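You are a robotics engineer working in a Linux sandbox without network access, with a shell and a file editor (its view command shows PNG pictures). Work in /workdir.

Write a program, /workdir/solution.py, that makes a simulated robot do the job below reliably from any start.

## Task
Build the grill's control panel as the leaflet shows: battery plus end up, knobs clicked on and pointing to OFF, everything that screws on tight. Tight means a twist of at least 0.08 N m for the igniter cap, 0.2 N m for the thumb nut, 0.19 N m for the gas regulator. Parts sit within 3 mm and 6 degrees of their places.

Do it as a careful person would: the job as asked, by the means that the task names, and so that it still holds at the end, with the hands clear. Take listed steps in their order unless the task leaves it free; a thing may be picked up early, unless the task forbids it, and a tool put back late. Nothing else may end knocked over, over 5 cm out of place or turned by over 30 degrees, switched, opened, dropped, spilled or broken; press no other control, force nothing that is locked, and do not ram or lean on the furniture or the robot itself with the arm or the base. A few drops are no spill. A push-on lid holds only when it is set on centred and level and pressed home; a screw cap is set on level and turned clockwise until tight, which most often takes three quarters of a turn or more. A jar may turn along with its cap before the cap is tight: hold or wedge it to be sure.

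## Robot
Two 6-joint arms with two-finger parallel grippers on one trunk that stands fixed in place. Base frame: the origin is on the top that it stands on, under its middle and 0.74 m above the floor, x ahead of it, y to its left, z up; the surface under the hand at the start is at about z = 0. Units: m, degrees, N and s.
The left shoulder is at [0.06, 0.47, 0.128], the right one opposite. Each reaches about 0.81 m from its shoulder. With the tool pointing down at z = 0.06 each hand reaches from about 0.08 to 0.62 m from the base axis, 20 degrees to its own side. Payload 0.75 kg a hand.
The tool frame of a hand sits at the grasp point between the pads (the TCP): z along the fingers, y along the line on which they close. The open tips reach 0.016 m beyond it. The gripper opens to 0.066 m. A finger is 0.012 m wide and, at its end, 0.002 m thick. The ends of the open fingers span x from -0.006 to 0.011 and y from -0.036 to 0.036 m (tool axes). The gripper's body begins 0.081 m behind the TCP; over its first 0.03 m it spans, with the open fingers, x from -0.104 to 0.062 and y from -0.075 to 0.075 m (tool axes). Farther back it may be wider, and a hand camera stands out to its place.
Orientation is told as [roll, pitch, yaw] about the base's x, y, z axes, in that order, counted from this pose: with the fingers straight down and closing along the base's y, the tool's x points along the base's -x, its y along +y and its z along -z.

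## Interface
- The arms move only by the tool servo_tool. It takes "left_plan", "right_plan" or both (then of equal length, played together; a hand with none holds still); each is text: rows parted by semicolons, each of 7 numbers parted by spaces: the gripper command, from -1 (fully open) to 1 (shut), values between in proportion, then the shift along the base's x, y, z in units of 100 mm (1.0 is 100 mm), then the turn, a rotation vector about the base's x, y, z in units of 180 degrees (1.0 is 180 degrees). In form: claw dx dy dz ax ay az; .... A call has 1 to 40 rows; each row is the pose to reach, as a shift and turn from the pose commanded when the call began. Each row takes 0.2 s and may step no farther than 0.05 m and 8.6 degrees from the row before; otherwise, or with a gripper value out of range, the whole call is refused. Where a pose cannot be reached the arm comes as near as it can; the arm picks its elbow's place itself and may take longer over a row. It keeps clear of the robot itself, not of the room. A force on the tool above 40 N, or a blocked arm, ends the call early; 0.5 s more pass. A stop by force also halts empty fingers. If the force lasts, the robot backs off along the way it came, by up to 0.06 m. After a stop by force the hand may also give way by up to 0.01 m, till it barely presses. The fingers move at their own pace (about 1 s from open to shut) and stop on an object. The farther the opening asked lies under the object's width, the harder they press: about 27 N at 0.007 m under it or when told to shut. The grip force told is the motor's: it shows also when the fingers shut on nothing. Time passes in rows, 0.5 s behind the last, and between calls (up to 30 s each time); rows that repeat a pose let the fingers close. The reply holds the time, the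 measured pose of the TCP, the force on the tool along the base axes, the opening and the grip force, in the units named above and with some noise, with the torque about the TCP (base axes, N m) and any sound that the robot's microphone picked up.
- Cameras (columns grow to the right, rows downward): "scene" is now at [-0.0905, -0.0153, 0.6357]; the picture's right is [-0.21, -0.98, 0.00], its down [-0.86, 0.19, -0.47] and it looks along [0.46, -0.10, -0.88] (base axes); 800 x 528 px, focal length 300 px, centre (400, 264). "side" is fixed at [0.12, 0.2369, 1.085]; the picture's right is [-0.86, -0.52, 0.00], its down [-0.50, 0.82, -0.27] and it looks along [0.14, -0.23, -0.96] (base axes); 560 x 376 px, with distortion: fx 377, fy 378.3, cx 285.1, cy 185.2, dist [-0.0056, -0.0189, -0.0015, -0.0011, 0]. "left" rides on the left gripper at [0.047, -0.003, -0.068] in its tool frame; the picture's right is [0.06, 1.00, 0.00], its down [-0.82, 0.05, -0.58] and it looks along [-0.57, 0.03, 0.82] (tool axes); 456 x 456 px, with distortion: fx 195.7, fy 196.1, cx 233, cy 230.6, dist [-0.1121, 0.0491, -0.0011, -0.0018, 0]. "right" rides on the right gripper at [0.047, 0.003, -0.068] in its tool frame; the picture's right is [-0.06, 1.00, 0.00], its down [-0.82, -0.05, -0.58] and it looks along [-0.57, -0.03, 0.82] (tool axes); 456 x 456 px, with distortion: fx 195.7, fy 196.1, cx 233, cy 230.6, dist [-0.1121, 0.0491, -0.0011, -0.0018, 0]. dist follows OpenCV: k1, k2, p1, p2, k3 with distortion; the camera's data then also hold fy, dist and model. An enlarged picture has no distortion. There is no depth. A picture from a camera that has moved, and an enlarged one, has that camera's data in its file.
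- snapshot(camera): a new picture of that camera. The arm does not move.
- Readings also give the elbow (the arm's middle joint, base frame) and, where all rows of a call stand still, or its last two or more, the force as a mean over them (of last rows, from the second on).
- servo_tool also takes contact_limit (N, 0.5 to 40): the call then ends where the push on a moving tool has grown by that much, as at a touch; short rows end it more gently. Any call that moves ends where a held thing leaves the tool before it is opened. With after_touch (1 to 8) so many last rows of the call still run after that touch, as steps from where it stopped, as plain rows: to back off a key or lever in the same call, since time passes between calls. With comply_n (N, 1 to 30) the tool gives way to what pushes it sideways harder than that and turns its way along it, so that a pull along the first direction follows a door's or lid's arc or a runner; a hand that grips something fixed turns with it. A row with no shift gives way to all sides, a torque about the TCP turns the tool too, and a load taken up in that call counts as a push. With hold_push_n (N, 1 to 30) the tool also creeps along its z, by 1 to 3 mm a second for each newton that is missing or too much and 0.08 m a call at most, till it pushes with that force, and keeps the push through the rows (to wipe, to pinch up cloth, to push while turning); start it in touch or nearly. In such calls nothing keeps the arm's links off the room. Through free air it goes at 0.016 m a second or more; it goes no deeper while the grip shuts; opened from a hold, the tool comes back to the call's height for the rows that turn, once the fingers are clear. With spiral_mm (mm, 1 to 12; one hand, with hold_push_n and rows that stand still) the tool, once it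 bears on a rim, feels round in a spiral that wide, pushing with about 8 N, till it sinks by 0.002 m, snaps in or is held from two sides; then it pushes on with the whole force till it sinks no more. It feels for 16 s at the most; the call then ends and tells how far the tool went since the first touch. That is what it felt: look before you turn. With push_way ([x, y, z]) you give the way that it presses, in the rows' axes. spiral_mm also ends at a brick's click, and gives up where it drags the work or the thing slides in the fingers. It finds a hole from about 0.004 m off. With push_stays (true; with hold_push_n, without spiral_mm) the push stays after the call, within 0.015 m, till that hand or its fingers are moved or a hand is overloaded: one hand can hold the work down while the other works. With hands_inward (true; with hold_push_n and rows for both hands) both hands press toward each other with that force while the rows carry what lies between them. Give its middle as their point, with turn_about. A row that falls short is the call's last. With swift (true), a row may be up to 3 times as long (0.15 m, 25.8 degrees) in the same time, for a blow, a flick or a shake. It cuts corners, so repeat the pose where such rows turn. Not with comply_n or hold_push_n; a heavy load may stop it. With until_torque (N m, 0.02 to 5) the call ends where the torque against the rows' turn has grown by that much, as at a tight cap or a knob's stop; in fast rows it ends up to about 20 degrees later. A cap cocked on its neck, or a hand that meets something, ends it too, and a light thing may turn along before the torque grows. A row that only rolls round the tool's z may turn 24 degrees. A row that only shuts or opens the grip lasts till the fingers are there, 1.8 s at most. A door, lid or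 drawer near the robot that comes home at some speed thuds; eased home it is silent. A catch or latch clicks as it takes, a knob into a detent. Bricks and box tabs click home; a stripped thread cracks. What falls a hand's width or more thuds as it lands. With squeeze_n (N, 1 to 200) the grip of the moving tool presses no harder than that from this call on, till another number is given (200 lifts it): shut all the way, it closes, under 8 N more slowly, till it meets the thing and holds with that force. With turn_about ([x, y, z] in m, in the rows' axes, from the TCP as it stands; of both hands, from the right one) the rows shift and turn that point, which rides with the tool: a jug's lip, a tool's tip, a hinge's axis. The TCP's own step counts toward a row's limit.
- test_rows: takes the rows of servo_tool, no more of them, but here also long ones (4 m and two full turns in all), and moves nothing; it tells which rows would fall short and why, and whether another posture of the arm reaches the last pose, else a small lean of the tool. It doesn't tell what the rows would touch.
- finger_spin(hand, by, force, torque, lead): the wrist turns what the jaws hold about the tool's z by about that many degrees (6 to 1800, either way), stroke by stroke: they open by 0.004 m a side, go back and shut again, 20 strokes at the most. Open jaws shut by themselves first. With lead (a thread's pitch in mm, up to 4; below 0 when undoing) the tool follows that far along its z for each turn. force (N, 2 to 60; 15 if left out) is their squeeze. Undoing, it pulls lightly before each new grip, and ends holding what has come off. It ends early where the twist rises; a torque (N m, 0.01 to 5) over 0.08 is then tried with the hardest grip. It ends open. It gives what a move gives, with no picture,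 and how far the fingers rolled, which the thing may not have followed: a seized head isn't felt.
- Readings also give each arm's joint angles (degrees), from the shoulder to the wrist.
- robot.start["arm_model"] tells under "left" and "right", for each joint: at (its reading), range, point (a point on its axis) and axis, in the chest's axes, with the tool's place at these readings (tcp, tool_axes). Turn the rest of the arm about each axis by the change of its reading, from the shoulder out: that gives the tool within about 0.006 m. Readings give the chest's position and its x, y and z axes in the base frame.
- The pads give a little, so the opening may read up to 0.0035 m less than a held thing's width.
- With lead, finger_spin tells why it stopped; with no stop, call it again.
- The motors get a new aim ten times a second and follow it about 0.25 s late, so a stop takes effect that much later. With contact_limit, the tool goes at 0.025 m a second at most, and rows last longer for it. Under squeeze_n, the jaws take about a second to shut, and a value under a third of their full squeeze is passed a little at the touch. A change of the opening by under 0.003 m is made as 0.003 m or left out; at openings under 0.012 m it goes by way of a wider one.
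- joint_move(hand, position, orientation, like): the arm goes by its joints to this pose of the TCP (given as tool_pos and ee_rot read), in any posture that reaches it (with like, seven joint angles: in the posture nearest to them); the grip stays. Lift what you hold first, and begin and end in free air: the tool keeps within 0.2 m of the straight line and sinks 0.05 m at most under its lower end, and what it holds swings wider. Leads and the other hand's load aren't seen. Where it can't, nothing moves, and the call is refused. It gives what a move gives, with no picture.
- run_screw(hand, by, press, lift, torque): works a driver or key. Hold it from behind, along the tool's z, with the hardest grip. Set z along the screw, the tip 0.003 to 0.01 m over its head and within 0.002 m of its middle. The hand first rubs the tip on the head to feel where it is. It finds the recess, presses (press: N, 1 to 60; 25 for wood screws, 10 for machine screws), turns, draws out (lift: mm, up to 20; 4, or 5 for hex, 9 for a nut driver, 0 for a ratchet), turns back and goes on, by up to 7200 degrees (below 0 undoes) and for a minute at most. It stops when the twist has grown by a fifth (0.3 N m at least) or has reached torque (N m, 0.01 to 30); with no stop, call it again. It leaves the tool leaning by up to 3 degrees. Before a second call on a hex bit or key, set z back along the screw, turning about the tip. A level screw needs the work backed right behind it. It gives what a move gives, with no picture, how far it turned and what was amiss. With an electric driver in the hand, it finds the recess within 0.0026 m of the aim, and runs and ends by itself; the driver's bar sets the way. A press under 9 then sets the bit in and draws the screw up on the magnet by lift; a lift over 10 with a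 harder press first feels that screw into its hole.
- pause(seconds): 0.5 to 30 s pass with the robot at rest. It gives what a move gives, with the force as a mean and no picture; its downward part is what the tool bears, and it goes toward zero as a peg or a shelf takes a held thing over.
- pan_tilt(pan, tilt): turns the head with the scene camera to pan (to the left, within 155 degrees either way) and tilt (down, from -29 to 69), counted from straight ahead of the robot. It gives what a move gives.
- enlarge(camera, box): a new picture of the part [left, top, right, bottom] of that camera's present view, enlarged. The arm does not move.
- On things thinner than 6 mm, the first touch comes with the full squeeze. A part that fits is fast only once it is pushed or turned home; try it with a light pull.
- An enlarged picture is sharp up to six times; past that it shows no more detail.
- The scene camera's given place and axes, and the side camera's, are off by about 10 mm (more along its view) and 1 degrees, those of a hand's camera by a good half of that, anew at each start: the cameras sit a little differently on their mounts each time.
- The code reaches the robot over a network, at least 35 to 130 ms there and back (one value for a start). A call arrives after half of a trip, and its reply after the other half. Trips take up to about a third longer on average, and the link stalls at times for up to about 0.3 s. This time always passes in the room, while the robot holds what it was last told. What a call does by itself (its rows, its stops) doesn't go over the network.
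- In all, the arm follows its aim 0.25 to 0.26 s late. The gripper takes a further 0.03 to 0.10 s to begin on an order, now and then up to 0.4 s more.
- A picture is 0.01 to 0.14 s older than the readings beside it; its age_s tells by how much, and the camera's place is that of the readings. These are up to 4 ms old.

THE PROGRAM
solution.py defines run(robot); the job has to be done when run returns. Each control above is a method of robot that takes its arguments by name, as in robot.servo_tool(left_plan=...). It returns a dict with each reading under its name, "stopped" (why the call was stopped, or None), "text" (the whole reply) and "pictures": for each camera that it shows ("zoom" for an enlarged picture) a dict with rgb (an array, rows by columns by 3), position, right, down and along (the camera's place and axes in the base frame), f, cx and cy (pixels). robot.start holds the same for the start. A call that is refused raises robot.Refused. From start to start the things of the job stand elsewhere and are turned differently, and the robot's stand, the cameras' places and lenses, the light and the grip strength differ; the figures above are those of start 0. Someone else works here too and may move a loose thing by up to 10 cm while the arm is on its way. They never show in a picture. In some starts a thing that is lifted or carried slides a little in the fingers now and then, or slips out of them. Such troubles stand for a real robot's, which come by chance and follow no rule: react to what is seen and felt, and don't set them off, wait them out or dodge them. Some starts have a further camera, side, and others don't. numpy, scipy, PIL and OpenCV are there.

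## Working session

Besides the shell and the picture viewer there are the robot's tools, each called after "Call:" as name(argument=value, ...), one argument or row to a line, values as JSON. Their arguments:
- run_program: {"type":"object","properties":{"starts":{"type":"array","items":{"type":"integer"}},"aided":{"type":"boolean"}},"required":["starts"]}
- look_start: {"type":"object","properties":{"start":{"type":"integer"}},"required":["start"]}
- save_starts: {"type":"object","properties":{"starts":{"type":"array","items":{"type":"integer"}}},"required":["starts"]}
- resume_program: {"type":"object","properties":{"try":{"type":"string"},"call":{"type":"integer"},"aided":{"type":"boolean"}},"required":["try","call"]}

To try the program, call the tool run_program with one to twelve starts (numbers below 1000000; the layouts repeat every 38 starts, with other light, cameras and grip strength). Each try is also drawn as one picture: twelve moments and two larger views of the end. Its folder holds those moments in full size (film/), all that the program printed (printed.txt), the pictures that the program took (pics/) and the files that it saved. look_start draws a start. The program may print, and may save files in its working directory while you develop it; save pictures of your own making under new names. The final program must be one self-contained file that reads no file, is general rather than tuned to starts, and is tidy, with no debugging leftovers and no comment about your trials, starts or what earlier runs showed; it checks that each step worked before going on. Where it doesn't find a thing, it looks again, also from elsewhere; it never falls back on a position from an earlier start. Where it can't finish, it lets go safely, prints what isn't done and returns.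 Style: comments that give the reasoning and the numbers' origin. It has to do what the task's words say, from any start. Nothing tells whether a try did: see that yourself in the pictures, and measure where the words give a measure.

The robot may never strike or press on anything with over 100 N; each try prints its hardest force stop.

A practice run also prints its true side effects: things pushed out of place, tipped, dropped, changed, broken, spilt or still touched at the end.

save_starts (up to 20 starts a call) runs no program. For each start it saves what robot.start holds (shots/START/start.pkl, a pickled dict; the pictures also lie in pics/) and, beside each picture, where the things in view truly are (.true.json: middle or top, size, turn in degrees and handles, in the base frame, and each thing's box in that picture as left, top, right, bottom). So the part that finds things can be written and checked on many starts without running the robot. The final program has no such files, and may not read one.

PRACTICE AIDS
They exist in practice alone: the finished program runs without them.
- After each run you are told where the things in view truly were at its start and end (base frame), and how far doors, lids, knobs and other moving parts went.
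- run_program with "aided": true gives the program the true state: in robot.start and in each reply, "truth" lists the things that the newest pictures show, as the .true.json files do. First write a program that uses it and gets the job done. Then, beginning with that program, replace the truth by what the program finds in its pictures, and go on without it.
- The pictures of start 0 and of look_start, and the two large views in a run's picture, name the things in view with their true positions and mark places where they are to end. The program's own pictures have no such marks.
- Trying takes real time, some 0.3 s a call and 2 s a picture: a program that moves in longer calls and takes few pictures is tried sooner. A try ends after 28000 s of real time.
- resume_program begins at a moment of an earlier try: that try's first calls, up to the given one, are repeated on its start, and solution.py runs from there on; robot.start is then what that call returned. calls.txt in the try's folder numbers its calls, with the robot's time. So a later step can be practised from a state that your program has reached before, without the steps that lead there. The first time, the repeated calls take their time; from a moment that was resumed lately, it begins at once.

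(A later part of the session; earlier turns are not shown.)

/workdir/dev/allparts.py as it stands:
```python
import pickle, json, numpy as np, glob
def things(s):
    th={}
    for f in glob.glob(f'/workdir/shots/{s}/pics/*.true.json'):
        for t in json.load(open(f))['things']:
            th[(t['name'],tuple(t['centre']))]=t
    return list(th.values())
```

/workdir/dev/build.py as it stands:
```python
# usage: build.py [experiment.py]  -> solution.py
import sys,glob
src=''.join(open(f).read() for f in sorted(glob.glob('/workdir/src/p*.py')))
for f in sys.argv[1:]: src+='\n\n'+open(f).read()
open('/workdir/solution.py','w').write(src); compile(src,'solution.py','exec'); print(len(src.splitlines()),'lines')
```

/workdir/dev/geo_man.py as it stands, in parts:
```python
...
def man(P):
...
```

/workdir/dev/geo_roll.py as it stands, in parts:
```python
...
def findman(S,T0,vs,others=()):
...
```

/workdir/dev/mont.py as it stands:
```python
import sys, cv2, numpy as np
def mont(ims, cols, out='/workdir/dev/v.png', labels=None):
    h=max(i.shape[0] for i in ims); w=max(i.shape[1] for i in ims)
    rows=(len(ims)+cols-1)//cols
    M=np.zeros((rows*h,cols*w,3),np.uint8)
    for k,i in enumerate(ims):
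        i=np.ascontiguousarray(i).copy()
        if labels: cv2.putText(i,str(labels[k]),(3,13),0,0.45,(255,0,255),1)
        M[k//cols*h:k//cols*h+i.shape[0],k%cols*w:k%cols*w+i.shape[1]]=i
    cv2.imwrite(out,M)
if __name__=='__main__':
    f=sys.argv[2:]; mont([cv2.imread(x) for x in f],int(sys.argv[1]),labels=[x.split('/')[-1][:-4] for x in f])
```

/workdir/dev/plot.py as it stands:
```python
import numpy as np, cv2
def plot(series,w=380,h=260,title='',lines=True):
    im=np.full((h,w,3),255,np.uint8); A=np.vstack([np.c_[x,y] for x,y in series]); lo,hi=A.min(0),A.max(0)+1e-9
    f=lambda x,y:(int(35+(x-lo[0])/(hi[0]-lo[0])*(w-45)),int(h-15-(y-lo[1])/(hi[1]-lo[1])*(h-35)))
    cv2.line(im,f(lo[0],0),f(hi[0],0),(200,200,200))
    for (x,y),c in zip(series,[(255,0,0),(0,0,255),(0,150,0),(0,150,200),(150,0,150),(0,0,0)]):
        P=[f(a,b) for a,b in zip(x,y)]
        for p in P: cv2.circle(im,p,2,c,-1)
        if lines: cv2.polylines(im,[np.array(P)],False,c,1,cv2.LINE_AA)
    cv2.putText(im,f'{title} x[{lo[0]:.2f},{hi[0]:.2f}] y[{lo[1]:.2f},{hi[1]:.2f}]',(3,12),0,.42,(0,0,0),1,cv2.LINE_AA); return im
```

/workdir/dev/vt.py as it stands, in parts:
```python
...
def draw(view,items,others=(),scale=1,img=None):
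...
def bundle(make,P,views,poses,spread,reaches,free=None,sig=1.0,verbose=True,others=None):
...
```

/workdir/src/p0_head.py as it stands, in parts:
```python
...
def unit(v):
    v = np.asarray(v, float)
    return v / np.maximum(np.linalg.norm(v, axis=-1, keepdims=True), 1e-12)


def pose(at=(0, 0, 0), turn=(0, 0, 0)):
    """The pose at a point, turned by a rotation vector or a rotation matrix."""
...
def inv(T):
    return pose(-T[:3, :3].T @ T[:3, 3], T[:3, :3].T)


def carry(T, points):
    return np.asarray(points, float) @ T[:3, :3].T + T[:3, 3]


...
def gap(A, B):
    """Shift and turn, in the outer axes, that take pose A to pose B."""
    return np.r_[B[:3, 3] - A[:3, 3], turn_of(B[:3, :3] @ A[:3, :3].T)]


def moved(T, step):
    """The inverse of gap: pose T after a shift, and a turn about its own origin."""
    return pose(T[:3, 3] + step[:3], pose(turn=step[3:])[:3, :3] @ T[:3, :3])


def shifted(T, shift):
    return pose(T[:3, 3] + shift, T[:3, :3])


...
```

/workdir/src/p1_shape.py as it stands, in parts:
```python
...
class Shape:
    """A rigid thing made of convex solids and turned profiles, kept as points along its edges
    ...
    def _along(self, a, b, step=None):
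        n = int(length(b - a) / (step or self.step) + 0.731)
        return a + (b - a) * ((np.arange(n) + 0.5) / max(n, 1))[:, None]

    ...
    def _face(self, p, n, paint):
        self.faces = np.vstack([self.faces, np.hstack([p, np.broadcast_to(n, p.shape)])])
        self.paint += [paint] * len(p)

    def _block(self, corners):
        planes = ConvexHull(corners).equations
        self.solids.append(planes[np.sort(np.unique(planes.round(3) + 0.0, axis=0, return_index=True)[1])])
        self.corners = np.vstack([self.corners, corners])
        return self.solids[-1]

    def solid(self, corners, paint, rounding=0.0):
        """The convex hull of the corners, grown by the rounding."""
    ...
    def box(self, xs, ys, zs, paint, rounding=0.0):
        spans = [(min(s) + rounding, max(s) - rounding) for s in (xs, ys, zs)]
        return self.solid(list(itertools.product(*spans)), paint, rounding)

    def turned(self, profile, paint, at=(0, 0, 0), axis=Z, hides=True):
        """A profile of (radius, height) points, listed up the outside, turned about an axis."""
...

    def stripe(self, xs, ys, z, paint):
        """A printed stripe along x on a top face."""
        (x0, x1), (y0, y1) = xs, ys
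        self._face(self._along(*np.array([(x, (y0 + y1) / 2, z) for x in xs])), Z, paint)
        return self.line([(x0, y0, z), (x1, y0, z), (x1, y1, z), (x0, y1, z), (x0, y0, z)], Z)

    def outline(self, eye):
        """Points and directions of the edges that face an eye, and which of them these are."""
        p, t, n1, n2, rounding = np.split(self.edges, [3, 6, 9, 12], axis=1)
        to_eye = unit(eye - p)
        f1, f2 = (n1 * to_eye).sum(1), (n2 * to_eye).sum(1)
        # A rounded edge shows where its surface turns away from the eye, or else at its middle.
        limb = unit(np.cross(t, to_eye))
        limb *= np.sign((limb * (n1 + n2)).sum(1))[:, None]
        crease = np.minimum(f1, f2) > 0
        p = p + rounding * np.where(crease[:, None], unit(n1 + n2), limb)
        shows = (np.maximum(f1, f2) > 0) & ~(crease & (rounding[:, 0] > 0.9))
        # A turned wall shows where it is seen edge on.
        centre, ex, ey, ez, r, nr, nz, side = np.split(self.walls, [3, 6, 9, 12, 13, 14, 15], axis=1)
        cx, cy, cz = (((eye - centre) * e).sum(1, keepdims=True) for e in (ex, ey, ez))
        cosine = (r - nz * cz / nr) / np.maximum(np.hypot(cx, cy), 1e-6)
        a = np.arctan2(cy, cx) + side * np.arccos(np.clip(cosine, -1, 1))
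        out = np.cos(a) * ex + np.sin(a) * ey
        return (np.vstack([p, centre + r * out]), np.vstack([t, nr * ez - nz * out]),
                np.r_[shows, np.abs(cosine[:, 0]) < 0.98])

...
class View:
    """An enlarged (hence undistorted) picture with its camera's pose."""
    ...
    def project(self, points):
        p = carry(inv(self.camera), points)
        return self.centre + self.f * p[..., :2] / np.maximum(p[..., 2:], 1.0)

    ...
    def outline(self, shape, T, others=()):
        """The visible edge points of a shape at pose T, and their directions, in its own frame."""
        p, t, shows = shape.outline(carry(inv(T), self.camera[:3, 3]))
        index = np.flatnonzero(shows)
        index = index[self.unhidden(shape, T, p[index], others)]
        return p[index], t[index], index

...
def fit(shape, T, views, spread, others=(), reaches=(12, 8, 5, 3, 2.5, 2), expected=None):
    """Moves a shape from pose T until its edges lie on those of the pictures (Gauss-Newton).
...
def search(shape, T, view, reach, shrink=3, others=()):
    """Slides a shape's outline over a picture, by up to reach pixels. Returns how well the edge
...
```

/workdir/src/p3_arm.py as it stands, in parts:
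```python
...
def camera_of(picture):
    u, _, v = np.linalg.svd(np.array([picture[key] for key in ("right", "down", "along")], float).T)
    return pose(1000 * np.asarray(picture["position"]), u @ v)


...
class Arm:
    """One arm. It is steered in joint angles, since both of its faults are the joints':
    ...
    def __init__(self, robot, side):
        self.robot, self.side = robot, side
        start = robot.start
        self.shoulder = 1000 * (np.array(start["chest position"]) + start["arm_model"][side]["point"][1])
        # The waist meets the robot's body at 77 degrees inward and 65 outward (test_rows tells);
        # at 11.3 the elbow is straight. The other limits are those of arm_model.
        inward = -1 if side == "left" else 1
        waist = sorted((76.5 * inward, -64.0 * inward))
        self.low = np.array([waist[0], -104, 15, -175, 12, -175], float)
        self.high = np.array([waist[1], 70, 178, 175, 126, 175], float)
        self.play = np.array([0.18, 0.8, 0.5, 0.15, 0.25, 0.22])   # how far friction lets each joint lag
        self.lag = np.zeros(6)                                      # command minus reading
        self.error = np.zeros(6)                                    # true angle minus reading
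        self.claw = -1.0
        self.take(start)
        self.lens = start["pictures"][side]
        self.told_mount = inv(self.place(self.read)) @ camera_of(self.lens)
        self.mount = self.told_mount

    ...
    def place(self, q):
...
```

```bash
cd /workdir
sed -n 1,32p dev/geo_man.py; python3 -c "
import pickle
print({k:round(v,2) for k,v in pickle.load(open('dev/man.pkl','rb'))[0].items()})
print({k:round(v,2) for k,v in pickle.load(open('dev/fing.pkl','rb'))[0].items()})"
```

```text
exec(open('/workdir/dev/vt.py').read())
def wall(s,P,at,inward,half,span,paint,z0,z1):
    inward=np.array(inward,float); along=np.cross(Z,inward)
    prof=[(half,z0),(half+P['wt'],z0),(half+P['wt'],z1),(half+P['cw'],z1),(half,z1-P['ch'])]
    s.solid([np.array(at)-inward*d+along*a+Z*z for d,z in prof for a in span],paint)
def man(P):
    s=Shape(2.0); zp=P['zp']
    s.box((-200,200),(-P['pw'],P['pw']),(P['zf'],zp),'steel',0.5)
    for sg in(-1,1): s.box((sg*P['f0'],sg*P['f1']),(-55,55),(0,P['zf2']),'black',2)
    s.box((P['i0'],P['i1']),(P['iy0'],P['iy1']),(zp,P['iz']),'black',2)
    s.turned([(P['ir'],P['iz']),(P['ir'],P['itz']-P['ic']),(P['ir']-P['ic'],P['itz']),(0,P['itz'])],'brass',at=(P['ix'],P['y0'],0))
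    s.turned([(P['pr'],-160),(P['pr'],P['px']),(0,P['px'])],'black',at=(0,P['py'],P['pz']),axis=X)
    for x in(P['p1'],P['p2']):
        s.box((x-P['ph'],x+P['ph']),(P['y0']-P['pd'],P['y0']+P['pd']),(zp,P['ptz']),'steel',.7)
        s.turned([(P['sr'],P['ptz']),(P['sr'],P['sz']-P['sc']),(P['sr']-P['sc'],P['sz']),(0,P['sz'])],'steel',at=(x,P['y0'],0))
    for x,hx,hy,zt,slot in [(P['s1'],P['sh'],P['sh'],P['st'],1),(P['s2'],P['sh'],P['sh'],P['st'],1),(P['s3'],P['sh'],P['sh'],P['st'],1),(P['g'],P['gx'],P['gy'],P['gt'],0)]:
        at=(x,P['y0'],0)
        for sg in(-1,1): wall(s,P,at,sg*X,hx,(-hy-P['wt'],hy+P['wt']),'black',zp,zt)
        wall(s,P,at,Y,hy,(-hx,hx),'black',zp,zt)
        for sp in ([(-hx,-P['sl']),(P['sl'],hx)] if slot else [(-hx,hx)]): wall(s,P,at,-Y,hy,sp,'black',zp,zt)
    return s
P=dict(zp=18,zf=12,zf2=12,pw=35,f0=150,f1=180,i0=-183,i1=-157,iy0=-28,iy1=14,iz=45,ir=6,itz=60,ic=.7,ix=-170,y0=0,pr=6,px=85,py=-22,pz=24,p1=-108,p2=182,ph=10,pd=18,ptz=54,sr=3,sz=71,sc=.8,s1=-55,s2=7,s3=69,sh=12.5,st=28,g=135,gx=16.5,gy=13.5,gt=28,wt=3,cw=1.5,ch=2.5,sl=5.5)
#MAIN
if True:
    pics,log=pickle.load(open('/workdir/runs/005_start38/data.pkl','rb'))
    sel=[p for p in pics if re.fullmatch(r's?man.*\d',p['tag']) ]
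    S=man(P); T0=pose((334,-22,0),(0,0,-88)); views=[];poses=[]
    for p in sel:
        v=View(p,campose(p)); sc,sh=search(S,T0,v,90,4)
        c=v.project(T0[:3,3]*0+v.at_height(v.size/2,30))
        Rr=pose(turn=swing(v.ray(c),v.ray(c+sh))); e=pose(v.camera[:3,3])
        T=e@Rr@inv(e)@T0
{'zp': np.float64(20.69), 'zf': np.float64(12.71), 'zf2': np.float64(12.05), 'pw': np.float64(33.44), 'f0': np.float64(151.25), 'f1': np.float64(181.0), 'i0': np.float64(-186.75), 'i1': np.float64(-161.02), 'iy0': np.float64(-26.57), 'iy1': np.float64(13.15), 'iz': np.float64(40.31), 'ir': np.float64(5.87), 'itz': np.float64(53.67), 'ic': np.float64(0.86), 'ix': np.float64(-173.96), 'y0': np.float64(0.68), 'pr': np.float64(5.38), 'px': np.float64(79.44), 'py': np.float64(-20.3), 'pz': np.float64(26.22), 'p1': np.float64(-111.32), 'p2': np.float64(176.12), 'ph': np.float64(9.93), 'pd': np.float64(17.66), 'ptz': np.float64(55.86), 'sr': np.float64(2.93), 'sz': np.float64(70.73), 'sc': np.float64(0.99), 's1': np.float64(-58.81), 's2': np.float64(2.44), 's3': np.float64(63.64), 'sh': np.float64(12.6), 'st': np.float64(33.75), 'g': np.float64(129.3), 'gx': np.float64(16.58), 'gy': np.float64(13.6), 'gt': np.float64(30.96), 'wt': np.float64(3.36), 'cw': np.float64(1.5), 'ch': np.float64(2.18), 'sl': np.float64(5.55)}
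{'ax': np.float64(8.6), 'ay': np.float64(1.65), 'by': np.float64(0.05), 'cx': np.float64(-1.13), 'cy': np.float64(-0.07), 'cz': np.float64(15.59), 'ex': np.float64(14.52), 'ey': np.float64(13.95), 'dx': np.float64(-24.45), 'dy': np.float64(6.62), 'gx': np.float64(2.58), 'gy': np.float64(1.82), 'gz': np.float64(-1.49), 'hx': np.float64(5.69), 'hy': np.float64(3.55), 'ix': np.float64(-14.54), 'iy': np.float64(6.72)}
```

```bash
cd /workdir; python3 -c "
import sys; sys.path.insert(0,'dev')
from allparts import *
from collections import Counter
print(Counter((t['name'],tuple(t['size']),t['tilt']) for s in range(20) for t in things(s)))
print(things(0)[0])
"
python3 - <<'E'
import re
s=open('/workdir/src/p3_arm.py').read()
s=s.replace("np.array([0.18, 0.8, 0.5, 0.15, 0.25, 0.22])","np.array([0.08, 0.6, 0.28, 0.05, 0.1, 0.12])")
open('/workdir/src/p3_arm.py','w').write(s)
E
cat > dev/geo_cal.py <<'E'
exec(open('/workdir/dev/geo_roll.py').read().split("\n#MAIN")[0])
class Fake:
    def __init__(s,st): s.start=pickle.load(open(f'/workdir/shots/{st}/start.pkl','rb'))
def fingers(w):
    s=Shape(0.6)
    for sg in(-1,1):
        for line in ([(14.52,13.95,-12),(8.6,1.65,16),(8.6,.05,16),(-1.13,-.07,15.59),(-24.45,6.62,-50)],[(5.69,3.55,-18),(2.58,1.82,-1.49),(-14.54,6.72,-50)]):
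            s.line([(x,sg*(y+w/2),z) for x,y,z in line],unit((1,0,-1)))
    return s
def calib(ps):
    N=ps[0]['mount']; vs=[View(p['view'],N) for p in ps]; Ss=[fingers(p['width']) for p in ps]; best=None
    for dz in(-20,-10,0,10):
        T=shifted(np.eye(4),-N[:3,2]*dz); sc,sh=search(Ss[0],T,vs[0],60,2); T=shifted(T,N[:3,:2]@sh*(85-dz)/vs[0].f)
        f=fit(Ss,T,vs,[8,8,8,.7,.7,.7],reaches=(14,10,8,6,4,3,2))
        if best is None or f.support>best.support: best=f
    return inv(best.T)@N,best.support
#MAIN
out={}
for st in range(4):
    pics,log,M=pickle.load(open(f'/workdir/runs/010_start{st}/data.pkl','rb'))
    for side in('left','right'):
        a=Arm(Fake(st),side); N,sup=calib([p for p in pics if p['tag'].startswith('fing') and p['side']==side]); obs=[]
        ps=[p for p in pics if p['tag'].startswith('man') and p['side']==side]
        for p in ps:
            v=View(p['view'],a.place(p['read'])@N); f=findman(S,M,[v]); obs.append((p,inv(v.camera)@f.T,f.support,f.information,f.T))
        print(st,side,'fingers',round(sup,2),gap(a.told_mount,N),'sup',np.array([o[2] for o in obs])); out[st,side]=(N,obs,M)
pickle.dump(out,open('/workdir/dev/cal.pkl','wb'))
E
time python3 dev/geo_cal.py
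```

```text
Counter({('gas valve', (0.024, 0.036, 0.062), 0): 60, ('knob bezel', (0.043, 0.043, 0.014), 0): 60, ('burner knob', (0.034, 0.034, 0.026), 0): 60, ('thumb nut', (0.025, 0.025, 0.015), 0): 40, ('gas manifold', (0.4, 0.11, 0.071), 0): 20, ('spark igniter', (0.032, 0.026, 0.052), 0): 20, ('igniter battery', (0.014, 0.014, 0.05), 0): 20, ('front panel', (0.324, 0.058, 0.014), 0): 20, ('igniter cap', (0.029, 0.029, 0.029), 0): 20})
{'name': 'gas manifold', 'centre': [0.334, -0.022, 0.036], 'size': [0.4, 0.11, 0.071], 'yaw': -88.0, 'tilt': 0, 'foot_top_z': [0.0, 0.071], 'box': [-44, 35, 341, 170]}
0 left fingers 0.99 [ -0.   -11.26  -8.71   0.46  -0.27   0.06] sup [0.8  0.73 0.77 0.49 0.56 0.69 0.23 0.14 0.85 0.67 0.6  0.8  0.71 0.79 0.81 0.41]
0 right fingers 0.98 [-5.53  2.72  4.59  0.35 -0.54  0.48] sup [0.8  0.81 0.58 0.69 0.71 0.86 0.79 0.8  0.51 0.84 0.53 0.46 0.68 0.81 0.74 0.82]
1 left fingers 0.99 [ 1.35  1.46 -1.1   0.45 -0.87 -0.37] sup [0.83 0.76 0.75 0.54 0.36 0.55 0.69 0.81 0.25 0.39 0.09 0.31 0.47 0.77 0.28 0.75]
1 right fingers 0.99 [ 3.34 -7.17 -1.75  0.   -0.31 -0.04] sup [0.49 0.81 0.75 0.5  0.75 0.88 0.79 0.82 0.82 0.6  0.83 0.7  0.65 0.82 0.59 0.71]
2 left fingers 0.98 [ 4.64 -3.24  1.34  0.01 -0.54 -0.28] sup [0.8  0.79 0.75 0.69 0.5  0.39 0.44 0.67 0.81 0.18 0.41 0.15 0.43 0.79 0.58 0.75]
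2 right fingers 0.96 [ 4.23  0.3  -3.05 -0.29  0.12  0.46] sup [0.71 0.8  0.48 0.67 0.54 0.59 0.67 0.5  0.85 0.73 0.6  0.42 0.58 0.55 0.72 0.82]
3 left fingers 0.99 [ 2.85 -2.98  6.7  -0.45 -0.13  0.32] sup [0.7  0.79 0.59 0.78 0.79 0.5  0.3  0.83 0.67 0.82 0.75 0.45 0.53 0.62 0.78 0.8 ]
3 right fingers 0.98 [ 1.91  1.43  0.12  0.16 -0.61 -0.31] sup [0.8  0.77 0.44 0.53 0.83 0.59 0.78 0.59 0.52 0.77 0.63 0.8  0.82 0.84 0.77 0.74]
real	0m35.368s
user	0m35.060s
sys	0m0.311s
```

```bash
cd /workdir; cat > dev/geo_cal2.py <<'E'
exec(open('/workdir/dev/geo_cal.py').read().split("\n#MAIN")[0])
D=pickle.load(open('/workdir/dev/cal.pkl','rb'))
def grav(a,q):
    # lever arms of the hand about each joint (m), for a weight at 100 mm behind the TCP
    f=lambda q:carry(a.place(q),(0,0,-100))[2]
    return -np.array([(f(q+d)-f(q))/.01*57.3/1000 for d in np.eye(6)*.01])
for mode in('off','off+mount','off+sag','off+sag+mount','off+sag+mount+back'):
  allr=[]
  for st in range(4):
    arms={s:Arm(Fake(st),s) for s in('left','right')}; M=D[st,'left'][2]
    O={s:[(o,grav(arms[s],o[0]['read'])) for o in D[st,s][1] if o[2]>.66] for s in arms}
    def res(x):
        Mx=moved(M,np.r_[x[0],x[1],0,0,0,x[2]]); r=[]
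        for i,s in enumerate(arms):
            y=x[3+24*i:27+24*i]; N=moved(D[st,s][0],y[6:12]*('mount' in mode))
            for (p,Y,sup,info,_),g in O[s]:
                C=arms[s].place(p['read']+y[:6]+y[12:18]*g*('sag' in mode)+y[18:24]*np.sign(p['lag'])*('back' in mode))@N
                Mo=C@Y; c=carry(inv(Mx),C[:3,3]); c=pose((np.clip(c[0],-150,150),0,30))
                r.append(gap(Mx@c,Mo@c)*[1,1,1,3,3,3])
            r.append(y[:6]/30); r.append(y[6:12]*[.5,.5,.5,1,1,1]); r.append(y[12:18]/30); r.append(y[18:]/3)
        return np.concatenate(r+[x[:3]*[1,1,2]])
    r=least_squares(res,np.zeros(51),loss='soft_l1',f_scale=1); x=r.x; k=0
    for i,s in enumerate(arms):
        n=len(O[s]); rr=r.fun[k:k+6*n].reshape(n,6)/[1,1,1,3,3,3]; k+=6*n+24; allr.append(rr); y=x[3+24*i:27+24*i]
        if mode in('off','off+sag+mount+back'): print(st,s,n,'off',y[:6],*(('mount',y[6:12],'\n      sag',y[12:18],'back',y[18:]) if 'back' in mode else ()),'rms',rr.std(0))
  print(mode,'median abs',np.median(abs(np.vstack(allr)),0),'rms',np.vstack(allr).std(0))
E
time python3 dev/geo_cal2.py
```

```text
0 left 10 off [-0.67  0.35 -0.41  1.27  1.   -2.4 ] rms [1.26 0.96 0.5  0.31 0.59 0.11]
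0 right 12 off [ 0.03  0.49 -0.67  0.45  1.98  0.95] rms [1.03 1.69 1.54 0.56 0.63 0.1 ]
1 left 7 off [-1.54  1.12 -1.08  3.75 -0.18 -5.33] rms [0.73 0.76 0.53 0.3  0.69 0.08]
1 right 11 off [ 0.05  0.03  0.21  0.68 -0.63 -0.25] rms [1.08 0.85 1.2  0.34 0.49 0.1 ]
2 left 8 off [-1.05  0.98 -0.77  3.39  1.04  1.22] rms [3.16 2.95 3.28 0.6  0.73 0.34]
2 right 8 off [-0.13  0.42 -0.64  0.62  1.69 -3.26] rms [1.9  1.26 1.38 0.47 0.88 0.2 ]
3 left 10 off [ 1.13 -0.04  0.35 -1.87  0.43 -0.32] rms [1.   0.46 0.61 0.3  0.62 0.08]
3 right 10 off [-0.09  0.33 -0.77  1.87 -0.69 -0.19] rms [0.66 2.13 1.09 0.65 0.49 0.17]
off median abs [0.69 0.7  0.55 0.26 0.47 0.09] rms [1.54 1.61 1.53 0.49 0.66 0.17]
off+mount median abs [0.44 0.4  0.42 0.14 0.24 0.1 ] rms [1.02 1.33 1.44 0.28 0.45 0.18]
off+sag median abs [0.62 0.48 0.43 0.2  0.53 0.08] rms [1.39 1.42 1.55 0.49 0.67 0.17]
off+sag+mount median abs [0.45 0.28 0.31 0.12 0.24 0.08] rms [1.03 1.12 1.54 0.27 0.44 0.16]
0 left 10 off [-0.39 -0.69 -4.36  1.04  1.15 -2.07] mount [-0.7   0.08  0.46 -0.    0.46  0.02] 
      sag [ 0.    2.23 12.69  1.17 -4.35 -0.  ] back [-0.01 -0.02 -0.08  0.02  0.06  0.01] rms [0.28 0.44 0.28 0.13 0.53 0.12]
0 right 12 off [-0.09  1.19  1.12  0.6   2.01  0.96] mount [-0.72  0.22 -0.29 -0.19  0.51 -0.06] 
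      sag [ 0.   -1.11 -6.88 -2.18  1.77  0.  ] back [-0.06 -0.02 -0.01 -0.05  0.01  0.04] rms [0.54 1.49 1.68 0.31 0.54 0.08]
1 left 7 off [-1.65  1.59 -0.3   4.06 -0.32 -5.47] mount [-1.39  0.48 -1.78  0.3   0.61 -0.1 ] 
      sag [-0.   -0.98 -1.59 -3.67 -1.29  0.  ] back [-0.04  0.03 -0.    0.07 -0.04 -0.06] rms [0.49 0.23 0.47 0.08 0.19 0.07]
1 right 11 off [ 0.09  0.54  0.27  0.67 -0.58 -0.34] mount [-1.83  0.03  0.24 -0.07  0.55  0.02] 
      sag [-0.   -0.89 -1.11 -6.25 -0.54  0.  ] back [-0.1  -0.05 -0.04 -0.17 -0.08 -0.08] rms [0.5  0.4  0.89 0.23 0.3  0.13]
2 left 8 off [-1.13 -0.65  0.56  3.42  1.03  1.41] mount [-1.4   0.41 -1.2  -0.13  0.72 -0.06] 
      sag [-0.    4.27 -6.52  5.96 19.64  0.  ] back [-0.04 -0.    0.21  0.17  0.02  0.08] rms [2.61 2.26 2.73 0.44 0.41 0.3 ]
2 right 8 off [-0.32  0.49  0.72  0.72  1.75 -3.48] mount [-3.14 -1.25  2.5  -0.15  0.41  0.21] 
      sag [-0.   -0.76 -4.47  7.6   2.86 -0.  ] back [ 0.05 -0.11  0.03  0.13  0.1   0.18] rms [0.57 0.36 0.37 0.15 0.68 0.13]
3 left 10 off [ 1.32 -0.55  0.8  -2.16  0.3  -0.1 ] mount [-1.43  0.28  0.2   0.27  0.55 -0.03] 
      sag [ 0.    0.89 -1.24 -2.26  2.85  0.  ] back [-0.03 -0.01 -0.01  0.02  0.11 -0.07] rms [0.52 0.25 0.35 0.07 0.27 0.06]
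3 right 10 off [-0.15  0.8  -1.64  1.85 -0.63 -0.47] mount [-1.45 -0.34 -0.71  0.01  0.64  0.05] 
      sag [-0.   -1.08  2.89  8.86 -8.6   0.  ] back [-0.04  0.05 -0.03  0.05 -0.08  0.18] rms [0.57 0.96 1.46 0.32 0.2  0.15]
off+sag+mount+back median abs [0.31 0.22 0.32 0.12 0.24 0.09] rms [1.   1.07 1.33 0.26 0.43 0.15]
real	0m31.027s
user	0m55.616s
sys	0m0.108s
```

```bash
cd /workdir
cat > dev/t9.py <<'E'
exec(open('/workdir/dev/vt.py').read())
ims=[]
for s in range(20):
    p=pickle.load(open(f'/workdir/shots/{s}/start.pkl','rb'))['pictures']['scene']; v=View(p,camera_of(p))
    xs,ys=np.meshgrid(np.arange(950,-150,-3.5),np.arange(800,-800,-3.5),indexing='ij')
    g=v.project(np.dstack([xs,ys,0*xs])).astype(np.float32); im=cv2.remap(v.rgb[...,::-1].copy(),g,None,cv2.INTER_LINEAR)
    for x in(600,700): cv2.line(im,(0,int((950-x)/3.5)),(20,int((950-x)/3.5)),(255,0,255))
    ims.append(im)
mont(ims,4,labels=list(range(20)))
E
python3 dev/t9.py
```

```text
(no output)
```

View /workdir/dev/v.png

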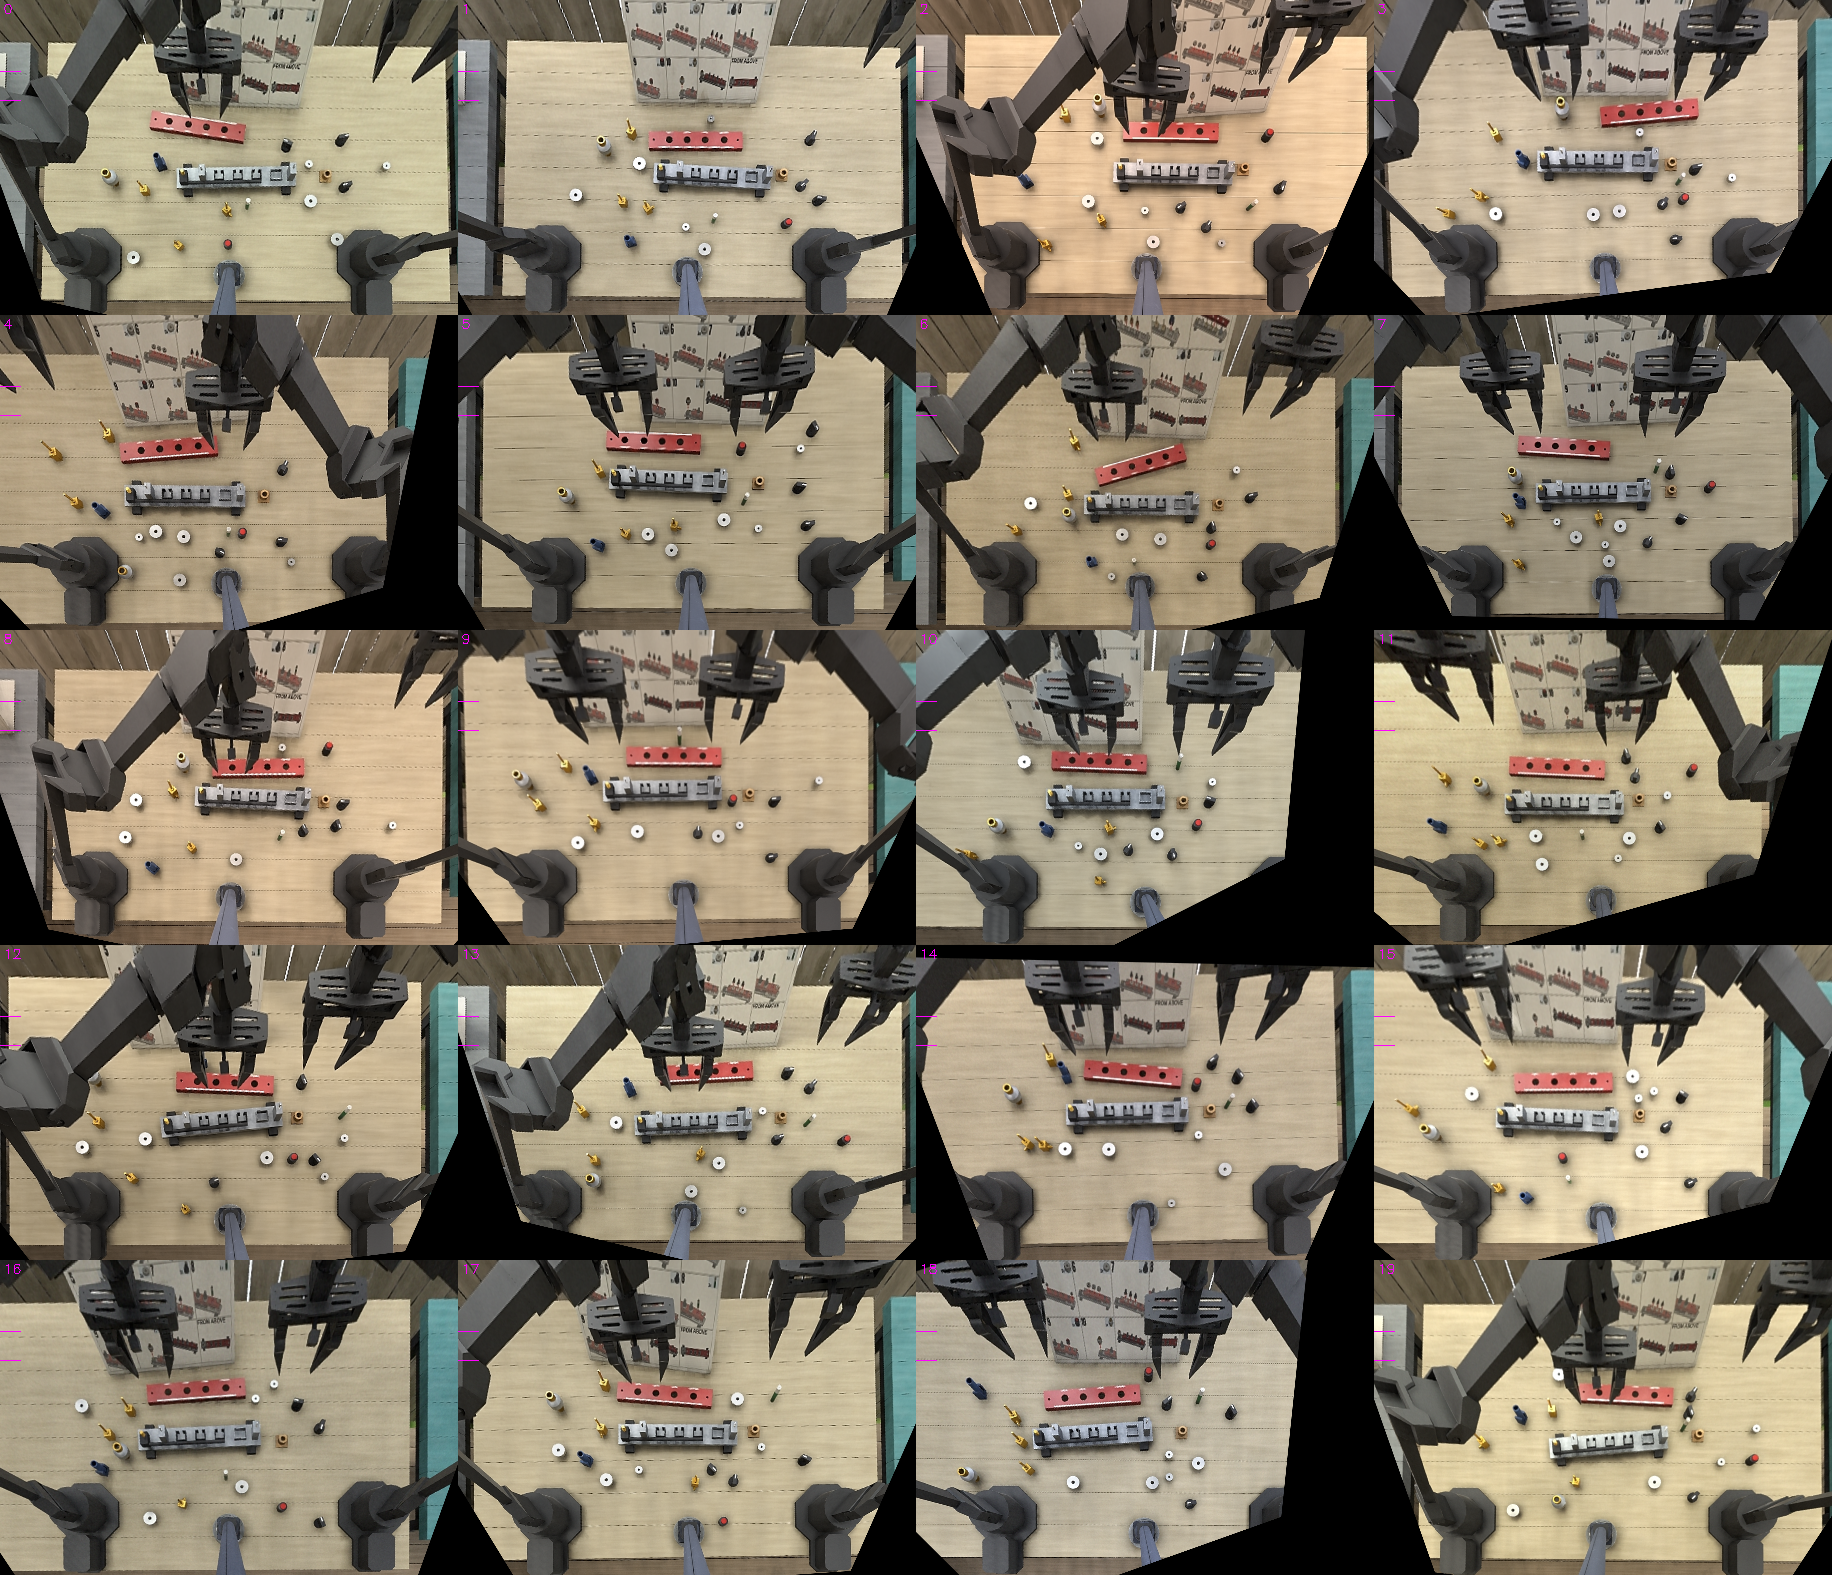

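```bash
cd /workdir; python3 - <<'E'
s=open('src/p1_shape.py').read()
s=s.replace("_block(","block(")
s=s.replace('''    def block(self, corners):
''','''    def block(self, corners):
        """A convex solid that hides what is behind it and shows no edges of its own."""
''')
open('src/p1_shape.py','w').write(s)
import numpy as np, cv2
R=cv2.Rodrigues(np.radians([0,.5,0]))[0]; c=np.array([47,0,-68.])
for p in [(14.52,13.95,-12),(8.6,1.65,16),(8.6,.05,16),(-1.13,-.07,15.59),(-24.45,6.62,-50),(5.69,3.55,-18),(2.58,1.82,-1.49),(-14.54,6.72,-50)]: print((R@(np.array(p)-c)+c+(-1.3,0,-.1)).round(2))
E
cat > src/p2_things.py <<'E'


# ---------------------------------------------------------------------------------------------
# The things of the job. Sizes were measured by fitting these shapes to enlarged pictures. Each
# has its origin under its middle; the manifold's x runs to the igniter's end, its y away from the pipe.
# ---------------------------------------------------------------------------------------------

def corners(xs, ys, zs):
    return np.array(list(itertools.product(xs, ys, zs)), float)


def manifold_shape():
    shape = Shape(2).box((-200, 200), (-33.44, 33.44), (12.71, 20.69), "steel", 1 / 2)
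    for side in (-1, 1):
        shape.box((side * 151.25, side * 181.01), (-55, 55), (0, 12.05), "black", 2)
    shape.box((-186.75, -161.02), (-26.57, 13.15), (20.69, 40.31), "black", 2)
    shape.turned([(5.87, 40.31), (5.87, 52.81), (5.01, 53.67), (0, 53.67)], "brass", at=(-173.96, 0.01, 0))
    shape.turned([(5.38, -160), (5.38, 79.44), (0, 79.44)], "black", at=(0, -20.30, 26.22), axis=X)
    for x in (-111.32, 176.12):
        shape.box((x - 9.93, x + 9.93), (0.01 - 17.66, 0.01 + 17.66), (20.69, 55.86), "steel", 2 / 3)
        shape.turned([(2.93, 55.86), (2.93, 69.74), (1.94, 70.73), (0, 70.73)], "steel", at=(x, 0.01, 0))

    def wall(x, inward, half, span, top, paint):
        section = [(0, 20.69), (3.36, 20.69), (3.36, top), (1.51, top), (0, top - 2.18)]
        shape.solid([(x, 0.01, z) - inward * (half + out) + np.cross(Z, inward) * end
                     for out, z in section for end in span], paint)

    for x, (long, wide, top, paint) in [(x, (12.61, 12.61, 33.75, "black")) for x in (-58.81, 2.44, 63.64)] + [
            (129.31, (16.58, 13.61, 30.96, "steel"))]:
        for inward in (X, -X):
            wall(x, inward, long, (-wide - 3.36, wide + 3.36), top, paint)
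        wall(x, Y, wide, (-long, long), top, paint)
        for span in [(-long, -5.55), (5.55, long)] if paint == "black" else [(-long, long)]:
            wall(x, -Y, wide, span, top, paint)
    return shape


def valve_shape():
    shape = Shape(1).box((-11.81, 11.81), (-11.52, 11.52), (0, 25.51), "brass", 3 / 4)
    shape.solid([(7.16 * np.sin(a), 7.16 * np.cos(a), z) for a in np.radians(np.arange(0, 360, 60))
                 for z in (25.51, 29.51)], "brass")
    shape.turned([(3.54, 29.51), (3.54, 60.51), (2.26, 62), (0, 62)], "brass")
    return shape.turned([(4.43, 11.52), (4.43, 20.51), (2.01, 24.51), (0, 24.51)], "brass", at=(0, 0, 8.31), axis=Y)


def igniter_shape():
    shape = Shape(1).box((-16, 16), (-12.91, 12.91), (0, 8.51), "blue", 3 / 4)
    for side in (-1, 1):
        shape.box((side * 9.11, side * 16), (-12.91, 12.91), (0, 25.51), "blue", 3 / 4)
    return shape.turned([(10.44, 8.51), (10.44, 51.61), (8.75, 51.61), (7.75, 49.61)], "blue")


def panel_shape():
    shape = Shape(2)
    holes = [(-143.71, 4.01), (-91.21, 11.01), (-30.01, 11.01), (31.21, 11.01), (96.91, 11.71), (143.72, 4.01)]
    for x, radius in holes:
        shape.turned([(radius + 1, 14), (radius, 14), (radius, 11.51), (radius + 1, 11.51)], "red", (x, 0.01, 0),
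                     hides=False)
    ends = [-162] + [x + side * radius for x, radius in holes for side in (-1, 1)] + [162]
    for span in zip(ends[::2], ends[1::2]):
        shape.block(corners(span, (-13, 13), (11.51, 14)))
    for side in (-1, 1):
        shape.block(corners((-162, 162), (side * 13, side * 29.01), (11.51, 14)))
        shape.block(corners((-162, 162), (side * 26.51, side * 29.01), (0, 14)))
        shape.line([(-162, side * 29.01, 14), (162, side * 29.01, 14)], Z)
        shape.line([(-162, side * 29.01, 0), (162, side * 29.01, 0)], side * Y)
        shape.line([(side * 162, -29.01, 14), (side * 162, 29.01, 14)], Z)
        shape.stripe((-150, 150), (side * 16, side * 16), 14, "red", edges=False)
    return shape.stripe((-140.01, 140.02), (-25.51, -22.01), 14, "white")


def nut_shape():
    return Shape(1).turned([(0, 0), (7.01, 0), (7.01, 4.31), (12.31, 4.31), (12.31, 14.81), (4.14, 14.81),
                            (3.41, 13.81)], "steel")


def bezel_shape():
    return Shape(1).turned([(0, 0), (10.01, 0), (10.01, 5.81), (21.5, 5.81), (21.5, 14.11), (6.01, 14.11),
                            (5.31, 12.61)], "steel")


def knob_shape():
    shape = Shape(1).turned([(0, 0), (17, 0), (17, 7.41), (0, 7.41)], "black")
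    shape.box((-6.81, 6.81), (-16.41, 16.41), (5, 26.01), "black", 1.81)
    return shape.stripe((-1.68, 1.68), (1.91, 15.71), 26.01, "white")


def battery_shape():
    return Shape(1).turned([(0, 0), (6.93, 0), (6.93, 33.51), (6.93, 49.01), (2.21, 49.01), (2.21, 50), (0, 50)],
                           ["steel", "green", "white", "white", "white", "white"])


def cap_shape():
    return Shape(1).turned([(0, 0), (14.31, 0), (14.31, 25.01), (9.01, 25.01), (9.01, 29), (0, 29)],
                           ["black", "black", "black", "red", "red"])


def regulator_shape():
    return Shape(1).turned([(0, 0), (12.01, 0), (12.01, 14.51), (23.01, 21.01), (23.01, 34.01), (12.41, 41.51),
                            (12.41, 53.51), (9.21, 53.51), (8.61, 51.51)],
                           ["brass", "brass", "steel", "steel", "steel", "brass", "brass", "brass"])


def stand_shape():
    shape = Shape(1).box((-20.01, 20.01), (-20.02, 20.02), (0, 4.01), "wood")
    return shape.turned([(11.01, 4.01), (11.01, 20.01), (8.01, 20.01), (7.51, 18.01)], "wood")


def fingers_shape(width):
    """The edges of both fingers that the hand's camera sees, in the tool's frame, and what they hide."""
    shape = Shape(0.6)
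    rim = np.array([(13.71, 13.95, -11.82), (8.03, 1.65, 16.23), (8.03, 0.05, 16.23), (-1.70, -0.07, 15.91),
                    (-25.59, 6.62, -49.48)])
    window = np.array([(4.83, 3.55, -17.74), (1.86, 1.82, -1.20), (-15.68, 6.72, -49.56)])
    root = np.array([(24, 6.7, -50), (24, 26, -50), (-24, 26, -50), (-1.7, 1.65, 16)])
    for side in (-1, 1):
        placed = [(points + Y * width / 2) * (1, side, 1) for points in (rim, window, root)]
        shape.line(placed[0], unit(X - Z)).line(placed[1], unit(X - Z))
        shape.block(np.vstack(placed))
    return shape
E
python3 - <<'E'
s=open('/workdir/src/p1_shape.py').read()
old=s[s.index("    def stripe("):s.index("    def outline(self, eye)")]
new='''    def stripe(self, xs, ys, z, paint, edges=True):
        """A stripe on a top face."""
        (x0, x1), (y0, y1) = xs, ys
        inset = (x1 - x0 > y1 - y0) * np.array([0, (y1 - y0) / 2, 0]) + (x1 - x0 <= y1 - y0) * X * (x1 - x0) / 2
        self._face(self._along((x0, y0, z) + inset, (x1, y1, z) - inset), Z, paint)
        return self.line([(x0, y0, z), (x1, y0, z), (x1, y1, z), (x0, y1, z), (x0, y0, z)], Z) if edges else self

'''
open('/workdir/src/p1_shape.py','w').write(s.replace(old,new))
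E
cat > dev/refit.py <<'E'
# refit the two-decimal literals of a shape function in src/p2_things.py
exec(open('/workdir/dev/vt.py').read())
SRC='/workdir/src/p2_things.py'; NUM=re.compile(r'(?<![\w.])\d+\.\d\d+(?![\d])')
def source(name):
    t=open(SRC).read(); i=t.index(f'def {name}_shape'); j=t.find('\n\n\n',i); return t[i:j if j>0 else None]
def maker(name):
    t=source(name); P={k:float(k) for k in NUM.findall(t)}; ns=dict(globals())
    exec(NUM.sub(lambda m:f"P['{m[0]}']",t).replace('_shape()','_shape(P)'),ns)
    return ns[name+'_shape'],P
def write(name,P):
    t=source(name); new={}
    for k,v in P.items():
        s=f'{abs(v):.2f}'
        while s in new.values(): v=abs(v)+.01; s=f'{v:.2f}'
        new[k]=s
    a=open(SRC).read(); open(SRC,'w').write(a.replace(t,NUM.sub(lambda m:new[m[0]],t)))
class Fake:
    def __init__(s,st): s.start=pickle.load(open(f'/workdir/shots/{st}/start.pkl','rb'))
E
cat > dev/t10.py <<'E'
exec(open('/workdir/dev/refit.py').read())
D=pickle.load(open('/workdir/dev/cal.pkl','rb')); mk,P=maker('manifold'); views=[];poses=[]
for (st,s),(N,obs,M) in D.items():
    a=Arm(Fake(st),s)
    for p,Y_,sup,info,T in sorted(obs,key=lambda o:-o[2])[:4]:
        v=View(p['view'],a.place(p['read'])@N); views.append([v]); poses.append(T)
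oth=[[(fingers_shape(66),v[0].camera@inv(N),2)] for v in views]
P,poses=bundle(mk,P,views,poses,[20,20,20,5,5,5],(4,3,2,2),sig=1.5,others=oth)
mont([draw(views[i][0],[(mk(P),poses[i])],scale=1.5) for i in (0,9,20)],3)
pickle.dump(P,open('/workdir/dev/P.pkl','wb'))
E
time python3 dev/t10.py
```

```text
[ 13.71  13.95 -11.82]
[ 8.03  1.65 16.23]
[ 8.03  0.05 16.23]
[-1.7  -0.07 15.91]
[-25.59   6.62 -49.48]
[  4.83   3.55 -17.74]
[ 1.86  1.82 -1.2 ]
[-15.68   6.72 -49.56]
33.44=33.70, 12.71=12.66(±0.2), 20.69=19.57(±0.2), 151.25=151.17, 181.01=181.13, 12.05=11.13(±0.2), 186.75=186.44, 161.02=160.76(±0.2), 26.57=26.70, 13.15=12.60, 40.31=39.70(±0.3), 5.87=5.50, 52.81=52.83(±0.4), 5.01=5.14, 53.67=53.41(±0.3), 173.96=173.29(±0.2), 0.01=-0.09, 5.38=5.54, 79.44=79.61(±0.2), 20.30=20.33, 26.22=25.09(±0.2), 111.32=111.13, 176.12=176.01, 9.93=9.87, 17.66=17.73, 55.86=55.22(±0.2), 2.93=2.91, 69.74=68.32(±0.4), 1.94=1.78, 70.73=70.46(±0.3), 3.36=2.83, 1.51=2.84, 2.18=2.01, 12.61=12.45, 33.75=32.51(±0.2), 58.81=58.78, 2.44=2.69, 63.64=63.90, 129.31=129.32, 16.58=16.78, 13.61=13.89, 30.96=30.02(±0.2), 5.55=5.68
support [0.9  0.88 0.88 0.88 0.89 0.84 0.83 0.87 0.87 0.89 0.87 0.83 0.89 0.9  0.9  0.91 0.88 0.86 0.87 0.87 0.84 0.8  0.82 0.84 0.91 0.88 0.88 0.88 0.87 0.88 0.86 0.88]
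real	0m13.991s
user	0m14.459s
sys	0m0.324s
```

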